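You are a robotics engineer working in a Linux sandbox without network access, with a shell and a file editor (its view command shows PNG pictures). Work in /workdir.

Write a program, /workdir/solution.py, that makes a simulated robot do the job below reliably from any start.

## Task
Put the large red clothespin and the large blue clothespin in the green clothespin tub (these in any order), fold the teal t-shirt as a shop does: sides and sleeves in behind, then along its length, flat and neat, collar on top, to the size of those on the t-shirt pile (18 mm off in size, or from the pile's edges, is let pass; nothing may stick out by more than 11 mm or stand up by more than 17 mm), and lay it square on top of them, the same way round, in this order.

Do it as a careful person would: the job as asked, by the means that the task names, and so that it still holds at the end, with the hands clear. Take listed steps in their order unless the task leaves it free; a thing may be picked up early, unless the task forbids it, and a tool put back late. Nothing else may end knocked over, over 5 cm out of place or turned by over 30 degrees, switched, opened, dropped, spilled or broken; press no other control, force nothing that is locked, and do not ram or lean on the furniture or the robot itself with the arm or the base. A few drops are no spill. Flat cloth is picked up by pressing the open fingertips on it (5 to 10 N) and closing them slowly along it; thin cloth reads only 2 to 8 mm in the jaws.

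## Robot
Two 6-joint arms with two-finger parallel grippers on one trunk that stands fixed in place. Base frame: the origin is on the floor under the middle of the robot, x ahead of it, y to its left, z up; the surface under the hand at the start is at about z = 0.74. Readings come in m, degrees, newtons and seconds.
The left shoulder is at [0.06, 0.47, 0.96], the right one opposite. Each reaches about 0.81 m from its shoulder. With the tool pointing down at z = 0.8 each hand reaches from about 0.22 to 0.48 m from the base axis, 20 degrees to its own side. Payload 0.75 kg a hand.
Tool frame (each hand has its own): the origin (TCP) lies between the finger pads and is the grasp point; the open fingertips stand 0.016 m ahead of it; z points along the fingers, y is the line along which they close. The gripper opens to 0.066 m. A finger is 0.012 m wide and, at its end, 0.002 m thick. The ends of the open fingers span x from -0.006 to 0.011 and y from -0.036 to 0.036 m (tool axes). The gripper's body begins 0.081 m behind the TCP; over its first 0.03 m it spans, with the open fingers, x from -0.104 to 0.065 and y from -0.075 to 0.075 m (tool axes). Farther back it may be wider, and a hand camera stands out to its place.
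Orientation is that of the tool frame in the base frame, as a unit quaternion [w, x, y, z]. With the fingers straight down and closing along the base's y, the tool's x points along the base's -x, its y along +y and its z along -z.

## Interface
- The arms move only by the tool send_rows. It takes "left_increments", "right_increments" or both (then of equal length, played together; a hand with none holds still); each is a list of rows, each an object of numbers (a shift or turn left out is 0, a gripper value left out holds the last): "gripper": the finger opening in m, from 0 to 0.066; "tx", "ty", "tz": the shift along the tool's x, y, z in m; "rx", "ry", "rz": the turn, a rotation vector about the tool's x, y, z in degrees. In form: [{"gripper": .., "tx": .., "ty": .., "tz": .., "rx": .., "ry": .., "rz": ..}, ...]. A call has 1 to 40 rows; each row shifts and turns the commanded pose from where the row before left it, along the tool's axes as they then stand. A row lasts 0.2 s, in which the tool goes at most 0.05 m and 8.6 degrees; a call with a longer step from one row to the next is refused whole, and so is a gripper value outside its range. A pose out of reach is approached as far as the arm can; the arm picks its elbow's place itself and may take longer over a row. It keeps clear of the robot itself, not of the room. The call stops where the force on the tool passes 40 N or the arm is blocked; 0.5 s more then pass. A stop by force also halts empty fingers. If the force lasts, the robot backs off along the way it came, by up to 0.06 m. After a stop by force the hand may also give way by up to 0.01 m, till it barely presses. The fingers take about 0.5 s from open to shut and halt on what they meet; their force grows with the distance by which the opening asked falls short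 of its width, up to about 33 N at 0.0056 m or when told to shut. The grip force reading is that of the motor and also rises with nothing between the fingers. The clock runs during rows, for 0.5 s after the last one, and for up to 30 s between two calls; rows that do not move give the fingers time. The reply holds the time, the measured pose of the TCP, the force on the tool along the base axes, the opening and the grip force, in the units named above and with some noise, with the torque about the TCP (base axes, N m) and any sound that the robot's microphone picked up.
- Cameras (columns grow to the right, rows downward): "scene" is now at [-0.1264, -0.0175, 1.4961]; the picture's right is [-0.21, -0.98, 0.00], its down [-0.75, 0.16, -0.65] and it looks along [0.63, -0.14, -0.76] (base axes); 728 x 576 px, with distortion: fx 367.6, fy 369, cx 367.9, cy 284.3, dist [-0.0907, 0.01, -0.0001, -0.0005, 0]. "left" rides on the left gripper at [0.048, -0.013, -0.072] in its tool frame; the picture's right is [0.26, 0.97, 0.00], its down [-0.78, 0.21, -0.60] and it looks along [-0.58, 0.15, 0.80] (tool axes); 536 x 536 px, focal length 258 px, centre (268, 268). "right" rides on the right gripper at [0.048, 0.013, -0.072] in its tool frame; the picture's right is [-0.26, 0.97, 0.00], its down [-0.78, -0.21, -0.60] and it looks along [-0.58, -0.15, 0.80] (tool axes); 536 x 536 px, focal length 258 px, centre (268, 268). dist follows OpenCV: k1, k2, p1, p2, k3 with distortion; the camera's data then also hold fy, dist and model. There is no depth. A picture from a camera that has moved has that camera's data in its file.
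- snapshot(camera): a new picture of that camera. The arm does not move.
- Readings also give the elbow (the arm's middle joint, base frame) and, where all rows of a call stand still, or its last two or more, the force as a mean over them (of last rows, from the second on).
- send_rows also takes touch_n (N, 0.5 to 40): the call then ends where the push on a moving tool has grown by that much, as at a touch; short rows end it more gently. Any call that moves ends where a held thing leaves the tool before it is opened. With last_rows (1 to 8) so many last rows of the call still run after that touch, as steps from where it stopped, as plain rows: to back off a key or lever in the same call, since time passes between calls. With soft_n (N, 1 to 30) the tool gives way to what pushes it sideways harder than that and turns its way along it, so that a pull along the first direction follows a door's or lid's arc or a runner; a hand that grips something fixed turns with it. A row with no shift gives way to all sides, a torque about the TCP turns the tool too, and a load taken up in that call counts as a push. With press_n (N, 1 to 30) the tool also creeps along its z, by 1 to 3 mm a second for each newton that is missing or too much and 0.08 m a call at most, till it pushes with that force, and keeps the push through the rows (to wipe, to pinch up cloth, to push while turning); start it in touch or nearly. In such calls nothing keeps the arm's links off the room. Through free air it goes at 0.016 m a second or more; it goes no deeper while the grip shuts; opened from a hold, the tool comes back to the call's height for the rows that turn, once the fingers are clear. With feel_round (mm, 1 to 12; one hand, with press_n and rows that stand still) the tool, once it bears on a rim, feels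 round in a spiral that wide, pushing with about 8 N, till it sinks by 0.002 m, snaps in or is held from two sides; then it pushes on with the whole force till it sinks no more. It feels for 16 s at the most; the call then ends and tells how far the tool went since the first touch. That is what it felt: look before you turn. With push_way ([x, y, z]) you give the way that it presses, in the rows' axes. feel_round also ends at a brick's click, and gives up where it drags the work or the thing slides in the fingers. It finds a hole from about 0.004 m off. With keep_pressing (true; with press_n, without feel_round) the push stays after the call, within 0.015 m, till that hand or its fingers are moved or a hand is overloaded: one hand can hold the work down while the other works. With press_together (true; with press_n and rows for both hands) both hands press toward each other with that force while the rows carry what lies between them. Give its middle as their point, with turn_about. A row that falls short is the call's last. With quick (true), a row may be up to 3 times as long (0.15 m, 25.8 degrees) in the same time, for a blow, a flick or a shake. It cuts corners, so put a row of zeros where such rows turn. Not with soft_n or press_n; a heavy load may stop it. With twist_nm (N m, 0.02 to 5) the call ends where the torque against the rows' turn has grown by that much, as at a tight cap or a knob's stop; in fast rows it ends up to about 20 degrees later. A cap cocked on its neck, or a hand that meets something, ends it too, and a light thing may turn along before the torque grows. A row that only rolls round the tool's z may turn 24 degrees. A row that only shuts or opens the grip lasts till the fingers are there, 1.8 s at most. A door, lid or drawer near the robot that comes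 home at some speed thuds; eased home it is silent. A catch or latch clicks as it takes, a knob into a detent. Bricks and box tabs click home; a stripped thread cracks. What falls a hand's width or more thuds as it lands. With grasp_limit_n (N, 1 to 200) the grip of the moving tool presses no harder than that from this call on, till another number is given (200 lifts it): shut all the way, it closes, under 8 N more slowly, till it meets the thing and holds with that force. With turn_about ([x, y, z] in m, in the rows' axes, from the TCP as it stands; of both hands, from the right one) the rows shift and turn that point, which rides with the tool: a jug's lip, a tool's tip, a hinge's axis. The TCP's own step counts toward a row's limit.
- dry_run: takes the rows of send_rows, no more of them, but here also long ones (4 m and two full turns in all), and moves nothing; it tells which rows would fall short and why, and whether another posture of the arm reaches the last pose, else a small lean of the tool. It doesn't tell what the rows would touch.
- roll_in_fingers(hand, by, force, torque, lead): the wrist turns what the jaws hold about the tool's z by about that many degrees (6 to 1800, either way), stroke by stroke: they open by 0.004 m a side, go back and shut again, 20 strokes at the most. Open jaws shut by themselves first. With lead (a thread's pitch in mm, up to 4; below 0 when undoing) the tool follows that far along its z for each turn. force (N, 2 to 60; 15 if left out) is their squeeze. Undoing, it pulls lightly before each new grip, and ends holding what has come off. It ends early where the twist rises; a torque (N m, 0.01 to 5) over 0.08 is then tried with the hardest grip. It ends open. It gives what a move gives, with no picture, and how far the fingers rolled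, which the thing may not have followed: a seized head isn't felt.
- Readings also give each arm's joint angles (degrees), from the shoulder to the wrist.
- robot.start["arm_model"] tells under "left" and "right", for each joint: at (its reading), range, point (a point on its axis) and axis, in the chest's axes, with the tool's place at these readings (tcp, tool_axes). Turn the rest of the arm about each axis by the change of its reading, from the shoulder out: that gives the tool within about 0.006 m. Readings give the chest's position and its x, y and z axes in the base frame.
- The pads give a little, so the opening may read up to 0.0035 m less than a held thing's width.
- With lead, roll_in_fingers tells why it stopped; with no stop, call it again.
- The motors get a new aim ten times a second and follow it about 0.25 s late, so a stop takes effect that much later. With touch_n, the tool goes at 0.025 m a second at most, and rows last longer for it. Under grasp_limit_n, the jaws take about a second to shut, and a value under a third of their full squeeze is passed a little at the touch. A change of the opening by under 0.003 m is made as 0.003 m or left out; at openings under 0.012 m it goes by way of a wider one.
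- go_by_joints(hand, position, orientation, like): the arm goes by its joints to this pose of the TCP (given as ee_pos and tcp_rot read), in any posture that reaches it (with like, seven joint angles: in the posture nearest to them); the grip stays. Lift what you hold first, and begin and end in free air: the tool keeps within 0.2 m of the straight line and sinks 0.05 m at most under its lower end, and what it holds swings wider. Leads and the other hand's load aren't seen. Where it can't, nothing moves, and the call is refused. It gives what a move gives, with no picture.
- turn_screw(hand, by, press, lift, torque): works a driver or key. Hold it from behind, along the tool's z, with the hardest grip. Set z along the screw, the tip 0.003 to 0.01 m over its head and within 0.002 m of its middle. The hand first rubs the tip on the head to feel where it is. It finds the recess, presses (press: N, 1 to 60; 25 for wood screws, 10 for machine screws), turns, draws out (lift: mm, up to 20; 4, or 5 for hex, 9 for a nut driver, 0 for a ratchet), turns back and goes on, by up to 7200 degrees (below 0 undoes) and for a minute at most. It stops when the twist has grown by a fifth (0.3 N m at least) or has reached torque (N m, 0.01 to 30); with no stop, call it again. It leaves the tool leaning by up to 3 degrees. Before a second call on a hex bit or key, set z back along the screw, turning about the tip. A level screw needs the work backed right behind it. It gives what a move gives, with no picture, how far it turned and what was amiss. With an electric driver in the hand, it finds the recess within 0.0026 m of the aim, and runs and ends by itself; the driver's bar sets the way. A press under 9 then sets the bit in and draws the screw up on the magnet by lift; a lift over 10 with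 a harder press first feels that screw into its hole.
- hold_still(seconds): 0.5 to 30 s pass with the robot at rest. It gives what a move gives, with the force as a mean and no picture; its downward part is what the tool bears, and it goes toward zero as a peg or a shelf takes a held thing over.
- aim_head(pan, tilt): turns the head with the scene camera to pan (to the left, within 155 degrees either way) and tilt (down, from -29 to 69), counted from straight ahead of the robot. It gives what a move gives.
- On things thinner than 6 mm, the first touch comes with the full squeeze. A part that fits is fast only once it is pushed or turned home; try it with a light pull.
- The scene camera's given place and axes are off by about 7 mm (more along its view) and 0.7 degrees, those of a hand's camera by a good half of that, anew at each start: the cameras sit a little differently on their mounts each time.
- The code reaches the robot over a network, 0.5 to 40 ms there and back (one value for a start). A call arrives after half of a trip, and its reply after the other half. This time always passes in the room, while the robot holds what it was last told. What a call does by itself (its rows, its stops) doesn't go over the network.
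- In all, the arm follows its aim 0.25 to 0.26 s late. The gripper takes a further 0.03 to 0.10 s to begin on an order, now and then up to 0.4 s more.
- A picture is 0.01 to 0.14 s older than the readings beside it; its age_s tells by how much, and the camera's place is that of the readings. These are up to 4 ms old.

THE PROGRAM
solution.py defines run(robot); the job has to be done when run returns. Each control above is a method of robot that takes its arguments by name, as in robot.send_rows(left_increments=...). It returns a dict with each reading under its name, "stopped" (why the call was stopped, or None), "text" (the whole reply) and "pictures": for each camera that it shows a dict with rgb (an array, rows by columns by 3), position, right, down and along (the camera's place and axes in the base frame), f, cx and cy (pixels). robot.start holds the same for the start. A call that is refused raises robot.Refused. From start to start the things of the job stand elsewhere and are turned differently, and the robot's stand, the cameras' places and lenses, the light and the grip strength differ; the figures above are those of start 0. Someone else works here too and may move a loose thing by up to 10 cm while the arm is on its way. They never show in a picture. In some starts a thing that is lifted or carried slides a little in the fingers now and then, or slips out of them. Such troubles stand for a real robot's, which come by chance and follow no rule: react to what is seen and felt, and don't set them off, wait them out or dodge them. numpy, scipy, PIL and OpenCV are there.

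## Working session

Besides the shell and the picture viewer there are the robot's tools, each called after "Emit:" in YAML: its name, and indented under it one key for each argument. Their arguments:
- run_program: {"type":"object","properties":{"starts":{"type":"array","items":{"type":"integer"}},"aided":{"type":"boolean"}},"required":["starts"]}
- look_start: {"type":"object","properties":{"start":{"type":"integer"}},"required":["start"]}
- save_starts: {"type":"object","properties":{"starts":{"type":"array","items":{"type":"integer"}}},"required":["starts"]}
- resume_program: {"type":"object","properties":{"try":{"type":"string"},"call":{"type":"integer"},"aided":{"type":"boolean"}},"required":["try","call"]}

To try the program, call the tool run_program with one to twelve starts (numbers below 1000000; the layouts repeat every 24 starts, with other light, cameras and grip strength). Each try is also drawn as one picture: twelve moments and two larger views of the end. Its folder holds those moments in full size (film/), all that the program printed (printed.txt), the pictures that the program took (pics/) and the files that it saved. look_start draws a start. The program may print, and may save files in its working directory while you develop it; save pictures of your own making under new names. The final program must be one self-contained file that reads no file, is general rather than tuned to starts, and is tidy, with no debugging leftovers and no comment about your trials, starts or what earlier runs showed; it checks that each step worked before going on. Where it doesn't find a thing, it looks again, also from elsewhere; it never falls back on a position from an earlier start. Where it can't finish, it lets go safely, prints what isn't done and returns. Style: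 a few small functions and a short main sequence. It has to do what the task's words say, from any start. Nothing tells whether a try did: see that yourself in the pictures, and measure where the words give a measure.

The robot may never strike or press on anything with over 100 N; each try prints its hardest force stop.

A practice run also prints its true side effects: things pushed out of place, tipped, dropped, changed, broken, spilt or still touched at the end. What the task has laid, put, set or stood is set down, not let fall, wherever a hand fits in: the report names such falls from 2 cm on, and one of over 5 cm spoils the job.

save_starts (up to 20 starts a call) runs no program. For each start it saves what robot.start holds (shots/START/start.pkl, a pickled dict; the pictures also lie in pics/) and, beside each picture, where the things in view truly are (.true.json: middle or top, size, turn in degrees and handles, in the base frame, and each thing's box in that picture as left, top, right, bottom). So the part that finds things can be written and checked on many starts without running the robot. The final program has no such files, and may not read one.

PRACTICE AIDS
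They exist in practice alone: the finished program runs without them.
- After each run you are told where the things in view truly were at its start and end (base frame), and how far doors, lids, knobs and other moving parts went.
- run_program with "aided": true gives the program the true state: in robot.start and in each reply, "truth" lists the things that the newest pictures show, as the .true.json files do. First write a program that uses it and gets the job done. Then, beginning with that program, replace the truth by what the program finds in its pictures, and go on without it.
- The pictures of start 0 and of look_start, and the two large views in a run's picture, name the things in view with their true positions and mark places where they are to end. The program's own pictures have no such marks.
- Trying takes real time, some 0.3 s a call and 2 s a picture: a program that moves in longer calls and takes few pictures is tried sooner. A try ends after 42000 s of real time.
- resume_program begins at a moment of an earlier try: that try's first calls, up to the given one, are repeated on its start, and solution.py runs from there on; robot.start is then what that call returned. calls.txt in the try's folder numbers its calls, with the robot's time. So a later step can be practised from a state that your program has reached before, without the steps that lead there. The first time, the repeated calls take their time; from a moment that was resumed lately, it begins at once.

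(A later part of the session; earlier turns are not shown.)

```bash
cd /workdir && wc -l src/*.py dev/*.py && cat src/a_geometry.py src/b_sight.py
```

```text
   153 src/a_geometry.py
   210 src/b_sight.py
   213 src/c_arms.py
   479 src/d_shirt.py
    27 dev/cam.py
    31 dev/chain.py
    14 dev/crop.py
   145 dev/e.py
   182 dev/e014.py
   274 dev/e015.py
   217 dev/e016.py
   281 dev/e017.py
   145 dev/e018.py
   168 dev/e019.py
    35 dev/fake.py
    78 dev/hooks.py
    11 dev/lay.py
    55 dev/lib0.py
   190 dev/lib1.py
   258 dev/lib2.py
   302 dev/lib3.py
   401 dev/lib4.py
     2 dev/mk.py
    15 dev/mont.py
    25 dev/pk.py
    51 dev/t.py
    17 dev/trailview.py
    15 dev/true.py
    16 dev/truthof.py
    32 dev/view.py
    22 dev/x.py
    38 dev/x025.py
    78 dev/x026.py
  4180 total
"""Puts the clothespins in their tub, then spreads the t-shirt, folds it and lays it on the pile.

A pose is [x, y, z, yaw, lean along x, lean along y], in m and degrees; with no lean the fingers point down.
A shirt's frame has its origin in the middle of the hem, u toward the collar and v across.
"""
import re
from contextlib import suppress

import cv2
import numpy as np
from scipy.spatial import cKDTree
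from scipy.spatial.transform import Rotation as Rot

TABLE, PILE_TOP = 0.74, 0.781
BODY_WIDTH, SHIRT_LENGTH = 0.345, 0.485
PILE_LENGTH, PILE_WIDTH = 0.244, 0.215
# The shirt with its sides folded in: its width and direction, and how far apart and open the hands take it.
STRIP_WIDTH, STRIP_ANGLE, GRIP_SPAN, BITE = 0.197, -80, 0.1, 0.06
FAR_FOLD = {'left': 0.0905, 'right': 0.0975}
HANDS = ('left', 'right')
SIDE = {'left': 1, 'right': -1}
OTHER = {'left': 'right', 'right': 'left'}
SHOULDER = {h: np.array([0.06, 0.47 * s, 0.96]) for h, s in SIDE.items()}
DOWN = Rot.from_matrix(np.diag([-1.0, 1.0, -1.0]))
UP = np.array([0.0, 0.0, 1.0])
FINGERTIPS, GRIPPER_CORNER = np.array([0.002, 0.0, 0.016]), np.array([-0.104, 0.0, -0.081])
# Lowest hue, highest hue and least saturation.
COLOURS = {'red': (-15, 12, 0.3), 'orange': (14, 27, 0.42), 'green': (110, 155, 0.33),
           'teal': (162, 203, 0.22), 'blue': (212, 240, 0.33)}
# Length, width, foot and top of the rigid things, by their colour.
THINGS = {'red': (0.084, 0.018, 0.745, 0.753), 'blue': (0.084, 0.018, 0.745, 0.753),
          'green': (0.124, 0.094, 0.744, 0.778)}
CELL = 0.002
GRID = np.stack(np.meshgrid(np.arange(0.1, 1.0, CELL), np.arange(-1.0, 0.75, CELL), [0.0], indexing='ij'), -1)[:, :, 0]


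class Miss(Exception):
    """A step did not work."""


def need(condition, what):
    if not condition:
        raise Miss(what)


# ---------------------------------------------------------------- geometry

def unit(angle):
    return np.array([np.cos(np.radians(angle)), np.sin(np.radians(angle)), 0.0])


def heading(vector):
    return np.degrees(np.arctan2(vector[1], vector[0]))


def near_angle(angle, to, period=180.0):
    return to + (angle - to + period / 2) % period - period / 2


def at(point, z):
    return np.array([point[0], point[1], z], float)


def apart(p, q):
    return np.hypot(p[0] - q[0], p[1] - q[1])


def radial(hand, point):
    return heading(at(point, 0) - SHOULDER[hand])


def rot(pose):
    return Rot.from_rotvec([pose[5], -pose[4], 0], degrees=True) * Rot.from_euler('z', pose[3], degrees=True) * DOWN


def pose_at(point, yaw, lean=0.0, toward=0.0):
    return np.array([*point, yaw, *(lean * unit(toward))[:2]], float)


def pose_from(hand, point, turn):
    z = turn.apply(UP)
    pose = pose_at(point, 0, np.degrees(np.arccos(np.clip(-z[2], -1, 1))), heading(z))
    pose[3] = near_angle(-np.degrees((rot(pose).inv() * turn).as_rotvec()[2]), radial(hand, point), 360)
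    return pose


def shifted(pose, by):
    return pose + np.array([*by, 0, 0, 0])


def tips(pose):
    return pose[:3] + rot(pose).apply(FINGERTIPS)


def tips_over(pose, point):
    return shifted(pose, at(point, 0) - at(tips(pose), 0))


def landed(pose, opening, z):
    """The pose at the height at which its lowest fingertip is at z."""
    corners = rot(pose).apply([[x, y * opening / 2, 0.016] for x in (-0.006, 0.011) for y in (-1, 1)])
    return shifted(pose, UP * (z - corners[:, 2].min() - pose[2]))


def strain(hand, pose):
    """Above zero where the wrist is out of reach or the upper arm would lie too low."""
    wrist = pose[:3] - rot(pose).apply(UP * 0.2) - SHOULDER[hand]
    far = np.linalg.norm(wrist)
    upper_arm = np.arcsin(wrist[2] / far) + np.arccos(min((far ** 2 + 0.0035) / (0.6116 * far), 1))
    return max(far - 0.588, (np.radians(11) - upper_arm) * 0.05)


def moved(hand, pose, by=(0, 0, 0), toward=None):
    """The shifted pose, leaning as much more as its reach takes."""
    pose = shifted(pose, by)
    degree = pose_at([0, 0, 0], 0, 1, radial(hand, pose) if toward is None else toward)
    while strain(hand, pose) > max(0, strain(hand, pose + degree)):
        pose = pose + degree
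    return pose


def reach(hand, point, yaw=None, lean=0.0, toward=None):
    toward = radial(hand, point) if toward is None else toward
    return moved(hand, pose_at(point, radial(hand, point) if yaw is None else yaw, lean, toward), toward=toward)


def pair(middle, span, angle, z, yaws=None, lean=0):
    """Both hands on a level line that points from the right one to the left one at this angle."""
    return {h: reach(h, at(at(middle, 0) + unit(angle) * s * span / 2, z), yaws and yaws[h], lean)
            for h, s in SIDE.items()}


def straddling(hand, point, angle, out, pitch, cost):
    """The fingertips on a point, closing along angle and leaning out and back, as nearly as the wrist allows."""
    give = np.stack(np.meshgrid(np.arange(-30, 73, 3), np.arange(-39, 55, 3), np.arange(-20, 21, 5)), -1).reshape(-1, 3)
    tries = give[np.argsort(np.linalg.norm(give * cost, axis=1))] + [out, pitch, angle]
    yaw = -90 * SIDE[hand]
    for some in np.split(tries, [30, 600]):
        turns = Rot.from_euler('xyz', some * [-SIDE[hand], -1, 1], degrees=True) * rot(pose_at(point, yaw))
        wrist = point - turns.apply(UP * 0.216) - SHOULDER[hand]
        far, way = np.linalg.norm(wrist, axis=1), np.arctan2(wrist[:, 1], wrist[:, 0])
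        slope = np.arcsin(wrist[:, 2] / far) - np.arccos(np.minimum((far ** 2 - 0.0035) / (0.6 * far), 1))
        forearm = Rot.from_euler('ZY', np.c_[way, -np.pi / 2 - slope]) * DOWN
        roll, bend, twist = (forearm.inv() * turns).as_euler('ZYZ', degrees=True).T
        fits = (far < 0.588) & (turns.apply(UP)[:, 2] < -0.1) & (abs(roll) < 105)
        fits &= (bend * np.cos(np.radians(roll)) > 12) | (bend > 42)
        fits &= abs(near_angle(-twist, angle + yaw - np.degrees(way), 360)) < 166
        for i in np.flatnonzero(fits):
            pose = pose_from(hand, point - turns[i].apply(FINGERTIPS), turns[i])
            if strain(hand, pose) <= 0:
                return pose
    return straddling(hand, point - unit(radial(hand, point)) * 0.004, angle, out, pitch, cost)


# ---------------------------------------------------------------- pictures

def white_of(rgb):
    least = rgb.min(2)
    return np.median(rgb[least >= np.percentile(least, 95)], axis=0).astype(np.float32)


def project(pic, points):
    rays = np.asarray(points, float) - pic['position']
    depth = np.maximum(rays @ pic['along'], 1e-3)
    x, y = rays @ pic['right'] / depth, rays @ pic['down'] / depth
    k1, k2, p1, p2, k3 = pic.get('dist', np.zeros(5))
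    r2 = np.minimum(x * x + y * y, 4.0)
    gain = 1 + r2 * (k1 + r2 * (k2 + r2 * k3))
    x, y = x * gain + 2 * p1 * x * y + p2 * (r2 + 2 * x * x), y * gain + 2 * p2 * x * y + p1 * (r2 + 2 * y * y)
    return np.stack([pic['cx'] + pic['f'] * x, pic['cy'] + pic.get('fy', pic['f']) * y], -1)


def view_of(pic, points):
    """The white-balanced colours that the picture shows at a grid of points."""
    pixels = project(pic, points).astype(np.float32)
    return cv2.remap(pic['rgb'].astype(np.float32) / pic['white'], pixels[..., 0], pixels[..., 1], cv2.INTER_LINEAR)


def square(half, step):
    steps = np.arange(-half, half + 1) * step
    return np.stack(np.meshgrid(steps, steps, [0.0], indexing='ij'), -1)[:, :, 0]


def signs(pic, points, colour):
    """1 where the points have this colour, -1 where they show the bare table and 0 where something else is seen."""
    low, high, least = COLOURS[colour]
    hue, sat, val = cv2.split(cv2.cvtColor(cv2.GaussianBlur(view_of(pic, points), (0, 0), 0.8), cv2.COLOR_RGB2HSV))
    coloured = ((hue - low) % 360 < high - low) & (sat > least) & (val > 0.08)
    return np.where(coloured, 1, -1 * ((val > 0.3) & (sat <= least))).astype(np.float32)


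def table_edges(pic):
    """The x of the table's front edge and the y of its left edge."""
    view = view_of(pic, GRID + UP * TABLE)
    white = (view.min(2) > 0.6) & (view.min(2) > 0.8 * view.max(2))
    front = np.argmax(white[:, abs(GRID[0, :, 1] + 0.1) < 0.4].mean(1) > 0.3)
    left = np.flatnonzero(white[front + 10:front + 200].mean(0) > 0.3).max(initial=0)
    return GRID[front, 0, 0], GRID[0, left, 1]


def footprint(pic, colour, points):
    """The signs of a rigid thing's colour, with its gaps filled and its height taken out."""
    _, width, *heights = THINGS[colour]
    brush = cv2.getStructuringElement(cv2.MORPH_ELLIPSE, (2 * int(width / 4 / CELL) + 1,) * 2)
    layers = [signs(pic, points + UP * z, colour) for z in heights]
    return np.minimum(*(np.where(cv2.morphologyEx(layer.clip(0), cv2.MORPH_CLOSE, brush), 1, layer) for layer in layers))


def beyond(cells, colour, yaw):
    """How far the cells lie outside a rigid thing that stands in their middle."""
    length, width = THINGS[colour][:2]
    return np.maximum(abs(cells @ unit(yaw)) - length / 2, abs(cells @ unit(yaw + 90)) - width / 2)


def locate(pic, colour, points, least=0.4):
    """Middle and yaw of the rigid thing of this colour, or None: a rectangle is fitted to what is seen of it."""
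    seen = footprint(pic, colour, points)

    def fit(yaw):
        out = beyond(square(45, CELL), colour, yaw)
        inside, around = (np.float32(band / band.sum()) for band in (abs(out + 0.006) < 0.006, abs(out - 0.006) < 0.006))
        score = cv2.filter2D(seen, -1, inside - around) * (cv2.filter2D(seen.clip(0), -1, inside) > 0.15)
        return score.max() / 2, yaw, score.argmax()

    rough = max(map(fit, range(-90, 90, 12)))[1]
    score, yaw, cell = max(map(fit, range(rough - 8, rough + 9, 2)))
    return (points.reshape(-1, 3)[cell], yaw) if score > least else None


def in_tub(pic, tub, colour):
    cells = square(50, CELL)
    return (signs(pic, at(tub[0], 0.756) + cells, colour)[beyond(cells, 'green', tub[1]) < -0.004] > 0).sum() > 50


def offset(scene, close, point, colour):
    """How far from its place in the scene picture a hand's camera finds what lies round this point."""
    wide, narrow = signs(scene, point + square(65, 0.001), colour), signs(close, point + square(40, 0.001), colour)
    weight = np.exp(-(square(40, 1) ** 2).sum(2) / 1250).astype(np.float32)
    score = cv2.matchTemplate(cv2.GaussianBlur(wide, (0, 0), 2), narrow * weight, cv2.TM_CCORR)
    score /= (abs(narrow) * weight).sum() + 1
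    best = (score - 1e-4 * (square(25, 1) ** 2).sum(2)).argmax()
    return -square(25, 0.001).reshape(-1, 3)[best] * (score.flat[best] > 0.7)


def mount_error(pic, pose, opening):
    """How far a hand's camera sits from its given place, told from where it sees the open fingertips."""
    rgb = cv2.GaussianBlur(pic['rgb'].astype(np.float32), (0, 0), 1.0) / white_of(pic['rgb'])
    dark = ((rgb.max(2) < 0.36) & (np.ptp(rgb, axis=2) < 0.06)).astype(np.uint8)
    labels = cv2.connectedComponents(cv2.morphologyEx(dark, cv2.MORPH_OPEN, np.ones((3, 3))))[1]
    rows, columns = np.nonzero(np.isin(labels, labels[400][labels[400] > 0]))
    if not len(rows):
        return np.zeros(3)
    terms, shifts = [], []
    for side in (-1, 1):
        end = pose[:3] + rot(pose).apply([0.0066, side * (opening / 2 + 0.0011), 0.016])
        pixel = project(pic, end)
        score = np.where(np.hypot(columns - pixel[0], rows - pixel[1]) < 35, -rows - side * 0.6 * columns, -1e4)
        apex = score > score.max() - 1.5
        terms += [[-pic['f'], 0, pixel[0] - pic['cx']], [0, -pic['f'], pixel[1] - pic['cy']]]
        shifts += list(([columns[apex].mean(), rows[apex].mean()] - pixel) * ((end - pic['position']) @ pic['along']))
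    error, misfit = np.linalg.lstsq(terms, shifts, rcond=None)[:2]
    return error if misfit[0] < 0.16 else np.zeros(3)


def tips_aside(pic, middle, angle, opening):
    """How far along this angle from their given middle a camera sees the two dark stalks of open fingertips."""
    cells = square(60, 0.001)[38:103]
    light = np.minimum(view_of(pic, middle + cells[..., :1] * UP + cells[..., 1:2] * unit(angle)).max(2), 0.4)
    stalks = (np.minimum(light[:, :-10], light[:, 10:]) - light[:, 5:-5]).clip(0).sum(0, keepdims=True)
    stalks, gap = cv2.GaussianBlur(stalks, (0, 0), 2)[0], round(opening * 1000) + 2
    score = stalks[:-gap] + stalks[gap:]
    return (score.argmax() - (len(score) - 1) / 2) / 1000


# ---------------------------------------------------------------- the shirt's outline

def cloth(pic, z=TABLE + 0.004, colour='teal', points=GRID):
    """The outline of the largest cloth of this colour, taken to lie at this height."""
    mask = (signs(pic, points + UP * z, colour) > 0).astype(np.uint8)
    line = max(cv2.findContours(mask, cv2.RETR_EXTERNAL, cv2.CHAIN_APPROX_NONE)[0], key=cv2.contourArea, default=[])
    need(len(line) > 100, f'the {colour} t-shirt is not seen')
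    return points[line[:, 0, 1], line[:, 0, 0]]


def box(outline):
    """Middle and yaw of the rectangle round a folded shirt whose collar points away from the robot."""
    middle, _, angle = cv2.minAreaRect(outline[:, :2].astype(np.float32))
    return at(middle, 0), near_angle(angle, 0, 90)


def area(outline):
    return cv2.contourArea(outline[:, :2].astype(np.float32))


def tip(outline, angle, depth=0.01):
    along = outline @ unit(angle)
    return outline[along > along.max() - depth].mean(0)


def inward(point, outline, by):
    way = outline.mean(0) - point
    return point + way / np.linalg.norm(way, axis=-1, keepdims=True) * by


def ends(outline, origin, angle, aside):
    """Where a line along this angle, so far to the left of the origin, enters and leaves the outline."""
    off = abs((outline - origin) @ unit(angle + 90) - aside)
    along = (outline[off < off.min() + 0.005] - origin) @ unit(angle)
    return along.min(), along.max()


def hem_angle(outline):
    """The direction from hem to collar and how badly the outline's end there fits an open hem."""
    tree = cKDTree(outline)
    shape = np.array([(0, v) for v in np.linspace(-1, 1, 11)] + [(u, v) for u in np.linspace(0.03, 0.15, 5) for v in (-1, 1)])

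    def misfit(angle):
        u, v = unit(angle), unit(angle + 90)
        start = np.percentile(outline @ u, 5)
        across = outline[outline @ u < start + 0.1] @ v
        origin = u * start + v * (across.max() + across.min()) / 2
        return tree.query(origin + shape[:, :1] * u + shape[:, 1:] * v * 0.168)[0].mean()

    angle = min(range(-270, 90, 3), key=misfit)
    return angle, misfit(angle)


def side_line(outline, angle, side, low=0.04, high=0.19):
    """The hem end and the direction of the shirt's left (1) or right (-1) edge, as seen from the hem."""
    for _ in range(3):
        u, v = outline @ unit(angle), outline @ unit(angle + 90)
        start = np.percentile(u, 6)
        band = (u > start + low) & (u < start + high)
        need(band.any(), 'the t-shirt has no straight edge')
        band &= side * (v - (v[band].max() + v[band].min()) / 2) > 0
        angle += np.degrees(np.polyfit(u[band], v[band], 1)[0])
    return unit(angle) * np.percentile(outline @ unit(angle), 6) + unit(angle + 90) * np.median(outline[band] @ unit(angle + 90)), angle


def collar(outline, origin, angle):
    """The middle between the collar's two points, or None where they do not stand out."""
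    u, v = (outline - origin) @ unit(angle), (outline - origin) @ unit(angle + 90)
    sides = [outline[(s * v > 0.025) & (s * v < 0.085) & (u > SHIRT_LENGTH - 0.03)] for s in (1, -1)]
    if not all(map(len, sides)):
        return None
    a, b = (tip(side, angle, 0.003) for side in sides)
    middle = (a + b) / 2
    notch = (middle - origin) @ unit(angle) - ends(outline, origin, angle, (middle - origin) @ unit(angle + 90))[1]
    return middle if 0.085 < apart(a, b) < 0.13 and notch > 0.005 and abs((a - b) @ unit(angle)) < 0.025 else None


def front_rib(pic, neck, angle):
    """How much darker than the chest the arc is on which the collar's rib lies on the front."""
    arc = np.radians(np.linspace(-55, 55, 23))[:, None]
    radii = np.r_[np.linspace(-0.013, -0.003, 6), np.linspace(0.004, 0.018, 6)]

    def contrast(depth, aside):
        u, v = -(depth + radii) * np.cos(arc), aside + (0.064 + radii) * np.sin(arc)
        grey = view_of(pic, at(neck, TABLE + 0.005) + u[..., None] * unit(angle) + v[..., None] * unit(angle + 90))[..., 1]
        return np.median(1 - grey[:, :6].mean(1) / grey[:, 6:].mean(1))

    return max(contrast(depth, aside) for depth in np.arange(0.066, 0.086, 0.003) for aside in (-0.005, 0, 0.005))
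```

```bash
cd /workdir && cat src/c_arms.py
```

```text
# ---------------------------------------------------------------- the arms

def leg(poses, opening=None, step=0.045, rows=1):
    """A straight move of hands to their poses; hands that are only named stay where they are."""
    return poses if isinstance(poses, dict) else dict.fromkeys(poses), opening, step, rows


def rows_needed(start, goal, step):
    way = np.linspace(start, goal, 5)
    turn = 4 * max(np.degrees((rot(a).inv() * rot(b)).magnitude()) for a, b in zip(way, way[1:]))
    return int(np.ceil(max(np.linalg.norm((goal - start)[:3]) / step, turn / 8)))


def row(start, goal):
    back = rot(start).inv()
    numbers = *back.apply((goal - start)[:3]), *(back * rot(goal)).as_rotvec(degrees=True)
    return dict(zip(('tx', 'ty', 'tz', 'rx', 'ry', 'rz'), map(float, numbers)))


class Arms:
    """The robot, with the poses that it was last told and what is known of its cameras' errors."""

    def __init__(self, robot):
        self.robot, self.reading, self.errors = robot, robot.start, []
        self.aim = {h: self.pose(h) for h in HANDS}
        pictures = robot.start['pictures']
        self.white = {camera: white_of(pic['rgb']) for camera, pic in pictures.items()}
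        self.mount = {h: mount_error(pictures[h], self.pose(h), self.width(h)) for h in HANDS}

    def pose(self, hand):
        turn = Rot.from_quat(np.roll(self.reading[hand + '_tcp_rot'], -1))
        return pose_from(hand, self.reading[hand + '_ee_pos'], turn)

    def width(self, hand):
        return min(self.reading[hand + '_grip_width'], 0.066)

    def holds(self, hand):
        return 0.0008 < self.width(hand) < 0.02

    def look(self, camera='scene'):
        pic = {**self.robot.snapshot(camera=camera)['pictures'][camera], 'camera': camera, 'white': self.white[camera]}
        if camera == 'scene':
            error = np.median(self.errors[-7:] or [np.zeros(3)], axis=0)
        else:
            error = self.mount[camera] @ [pic['right'], pic['down'], pic['along']]
        return {**pic, 'error': error, 'position': pic['position'] + error}

    def learn(self, pic, off):
        """Notes that a hand found a thing so far from where the picture showed it."""
        if pic['camera'] == 'scene' and np.linalg.norm(off) < 0.035:
            self.errors.append(pic['error'] + off)

    def play(self, *legs):
        """Plays the legs one after the other; a leg that is out of reach is followed as far as it goes."""
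        rows = {h: [] for h in HANDS if any(h in poses for poses, *_ in legs)}
        widths, ends_at = {h: self.width(h) for h in rows}, [0]
        for poses, opening, step, count in legs:
            goals = {h: self.aim[h] if poses.get(h) is None else poses[h] for h in rows}
            count = max(count, *(rows_needed(self.aim[h], goals[h], step) for h in rows))
            for h in rows:
                way = np.linspace(self.aim[h], goals[h], count + 1)
                rows[h] += map(row, way, way[1:])
                if h in poses and opening is not None and abs(opening - widths[h]) > 0.001:
                    for one, width in zip(rows[h][-count:], np.linspace(widths[h], opening, count + 1)[1:]):
                        one['gripper'] = widths[h] = float(width)
            self.aim.update(goals)
            ends_at.append(ends_at[-1] + count)
        for first in range(0, ends_at[-1], 40):
            try:
                self.reading = self.robot.send_rows(**{h + '_increments': rows[h][first:first + 40] for h in rows})
            except self.robot.Refused as refusal:
                self.reading = {**self.reading, 'stopped': f'refused: {refusal}'}
            short = re.search(r'out of reach.*?row (\d+)', self.reading['text'])
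            if short or self.reading['stopped']:
                self.aim.update({h: self.pose(h) for h in rows})
                need(not self.reading['stopped'], self.reading['stopped'])
                played = np.searchsorted(ends_at, first + int(short[1]))
                return self.play(leg(list(legs[played - 1][0]), legs[played - 1][1]), *legs[played:])


def raised(poses, by):
    return {h: moved(h, pose, UP * by) for h, pose in poses.items()}


def park(arms, hands=HANDS):
    arms.play(leg(raised({h: arms.aim[h] for h in hands}, 0.07)),
              leg({h: pose_at([0.33, 0.5 * SIDE[h], 1.0], 0) for h in hands}))


def let_go(arms, opening=0.035, hands=HANDS):
    arms.play(leg({h: shifted(arms.aim[h], UP * 0.003) for h in hands}, opening, rows=2))
    park(arms, hands)


def dangle(arms, hand, *way):
    """Leads the cloth that hangs from one hand through these points."""
    yaw = near_angle(arms.aim[hand][3], -40 * SIDE[hand], 360)
    arms.play(*(leg({hand: reach(hand, point, yaw, 20)}, rows=2) for point in way))


def lower_in_heap(arms, hand):
    y = 0.14 + 0.04 * SIDE[hand]
    dangle(arms, hand, [0.44, 0.05, 1.0], [0.45, y, 1.25], [0.45, y, 1.25], [0.45, y, 0.8])


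def put_down(arms):
    """After a miss: lowers whatever is still held, lets go and clears the view."""
    holding = [h for h in HANDS if arms.holds(h)]
    with suppress(Miss):
        if len(holding) == 1 and arms.aim[holding[0]][2] > 0.87:
            let_go(arms, hands=[OTHER[holding[0]]])
            lower_in_heap(arms, holding[0])
        if holding:
            arms.play(leg({h: moved(h, arms.aim[h], UP * min(0, 0.765 - arms.aim[h][2])) for h in holding}, step=0.02))
    with suppress(Miss):
        let_go(arms)


def attempt(arms, tries, step, *args):
    for tries_left in reversed(range(tries)):
        try:
            return step(arms, *args)
        except Miss:
            put_down(arms)
            if not tries_left:
                raise


# ---------------------------------------------------------------- clothespins and tub

def find(arms, colour, site):
    """A picture that shows a rigid thing, and its place; the hands' cameras help where the head's does not see it."""
    for camera in ('scene', *HANDS):
        if camera in HANDS:
            arms.play(leg({camera: reach(camera, [0.42, 0.22 * SIDE[camera], 1.05], 0)}))
        pic = arms.look(camera)
        if camera in HANDS:
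            park(arms, [camera])
        place = locate(pic, colour, GRID[:, GRID[0, :, 1] < site.left])
        if place:
            return pic, place
    raise Miss(f'nothing {colour} is seen')


def take(arms, pose, lift, thinnest):
    poses = {'left': shifted(pose, at(arms.aim['left'] - arms.pose('left'), 0) * 0.5)}
    arms.play(leg(raised(poses, 0.03)), leg(poses, step=0.015), leg(['left'], 0.0), leg(raised(poses, lift), step=0.03))
    need(thinnest < arms.width('left') < 0.022, 'the grip is empty')


def take_pin(arms, site, colour):
    """Comes down on a clothespin, looking at it again from two heights, and lifts it."""
    def on_pin(middle, yaw):
        return reach('left', at(middle, 0.757), near_angle(yaw, radial('left', middle)))

    pic, seen = find(arms, colour, site)
    pin = seen
    for height in (0.09, 0.035):
        poses = {'left': on_pin(*pin)}
        arms.play(leg(raised(poses, 0.09), 0.045), leg(raised(poses, height)))
        pin = locate(arms.look('left'), colour, pin[0] + square(90, CELL))
        need(pin, f'the {colour} clothespin is not where it was seen')
    arms.learn(pic, pin[0] - seen[0])
    take(arms, on_pin(*pin), 0.075, 0.01)


def over_tub(arms, site, tub, pose_for, opening=None):
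    """Brings the left hand over the tub and follows it if it has been moved meanwhile."""
    for _ in range(4):
        arms.play(leg(raised({'left': pose_for(*tub)}, 0.07), opening))
        before, tub = tub, locate(arms.look(), 'green', tub[0] + square(100, CELL), 0.3)
        if tub is None:
            arms.play(leg({'left': reach('left', [0.32, site.left - 0.08, 0.85])}))
            tub = find(arms, 'green', site)[1]
        elif apart(before[0], tub[0]) < 0.025 and abs(near_angle(before[1] - tub[1], 0)) < 15:
            return tub
    raise Miss('the tub is not where it was seen')


def stow_pin(arms, site, colour, aside):
    def in_lane(middle, yaw):
        yaw = near_angle(yaw, radial('left', middle))
        pose = reach('left', at(middle + unit(yaw + 90) * aside, 0.759), yaw)
        return moved('left', pose, at(pose[4:], 0) * 0.0002)

    pic, tub = find(arms, 'green', site)
    if in_tub(pic, tub, colour):
        return
    take_pin(arms, site, colour)
    tub = over_tub(arms, site, tub, in_lane)
    need(arms.holds('left'), f'the {colour} clothespin slipped out')
    poses = {'left': shifted(in_lane(*tub), at(arms.aim['left'] - arms.pose('left'), 0) * 0.5)}
    arms.play(leg(raised(poses, 0.06)), leg(poses, step=0.02), leg(['left'], rows=3), leg(['left'], 0.025, rows=2),
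              leg(raised(poses, 0.09)))
    need(in_tub(arms.look('left'), tub, colour), f'the {colour} clothespin is not in the tub')
    park(arms, ['left'])


def carry_tub(arms, site, goal):
    """Carries the tub by its nearer long wall, just clear of the table."""
    def on_wall(middle, yaw):
        way = radial('left', (middle + goal) / 2)
        wall = middle - unit(near_angle(yaw + 90, way)) * 0.046
        pose = moved('left', reach('left', at(wall, 0.777), near_angle(yaw, way)), goal - middle)
        return shifted(pose, middle - goal)

    tub = over_tub(arms, site, find(arms, 'green', site)[1], on_wall, 0.035)
    take(arms, on_wall(*tub), 0.015, 0.0008)
    poses = {'left': shifted(on_wall(*tub), goal - tub[0])}
    arms.play(leg(raised(poses, 0.015), step=0.03), leg(poses))
    let_go(arms, hands=['left'])
    need(apart(find(arms, 'green', site)[1][0], goal) < 0.035, 'the tub is not where it should be')
```

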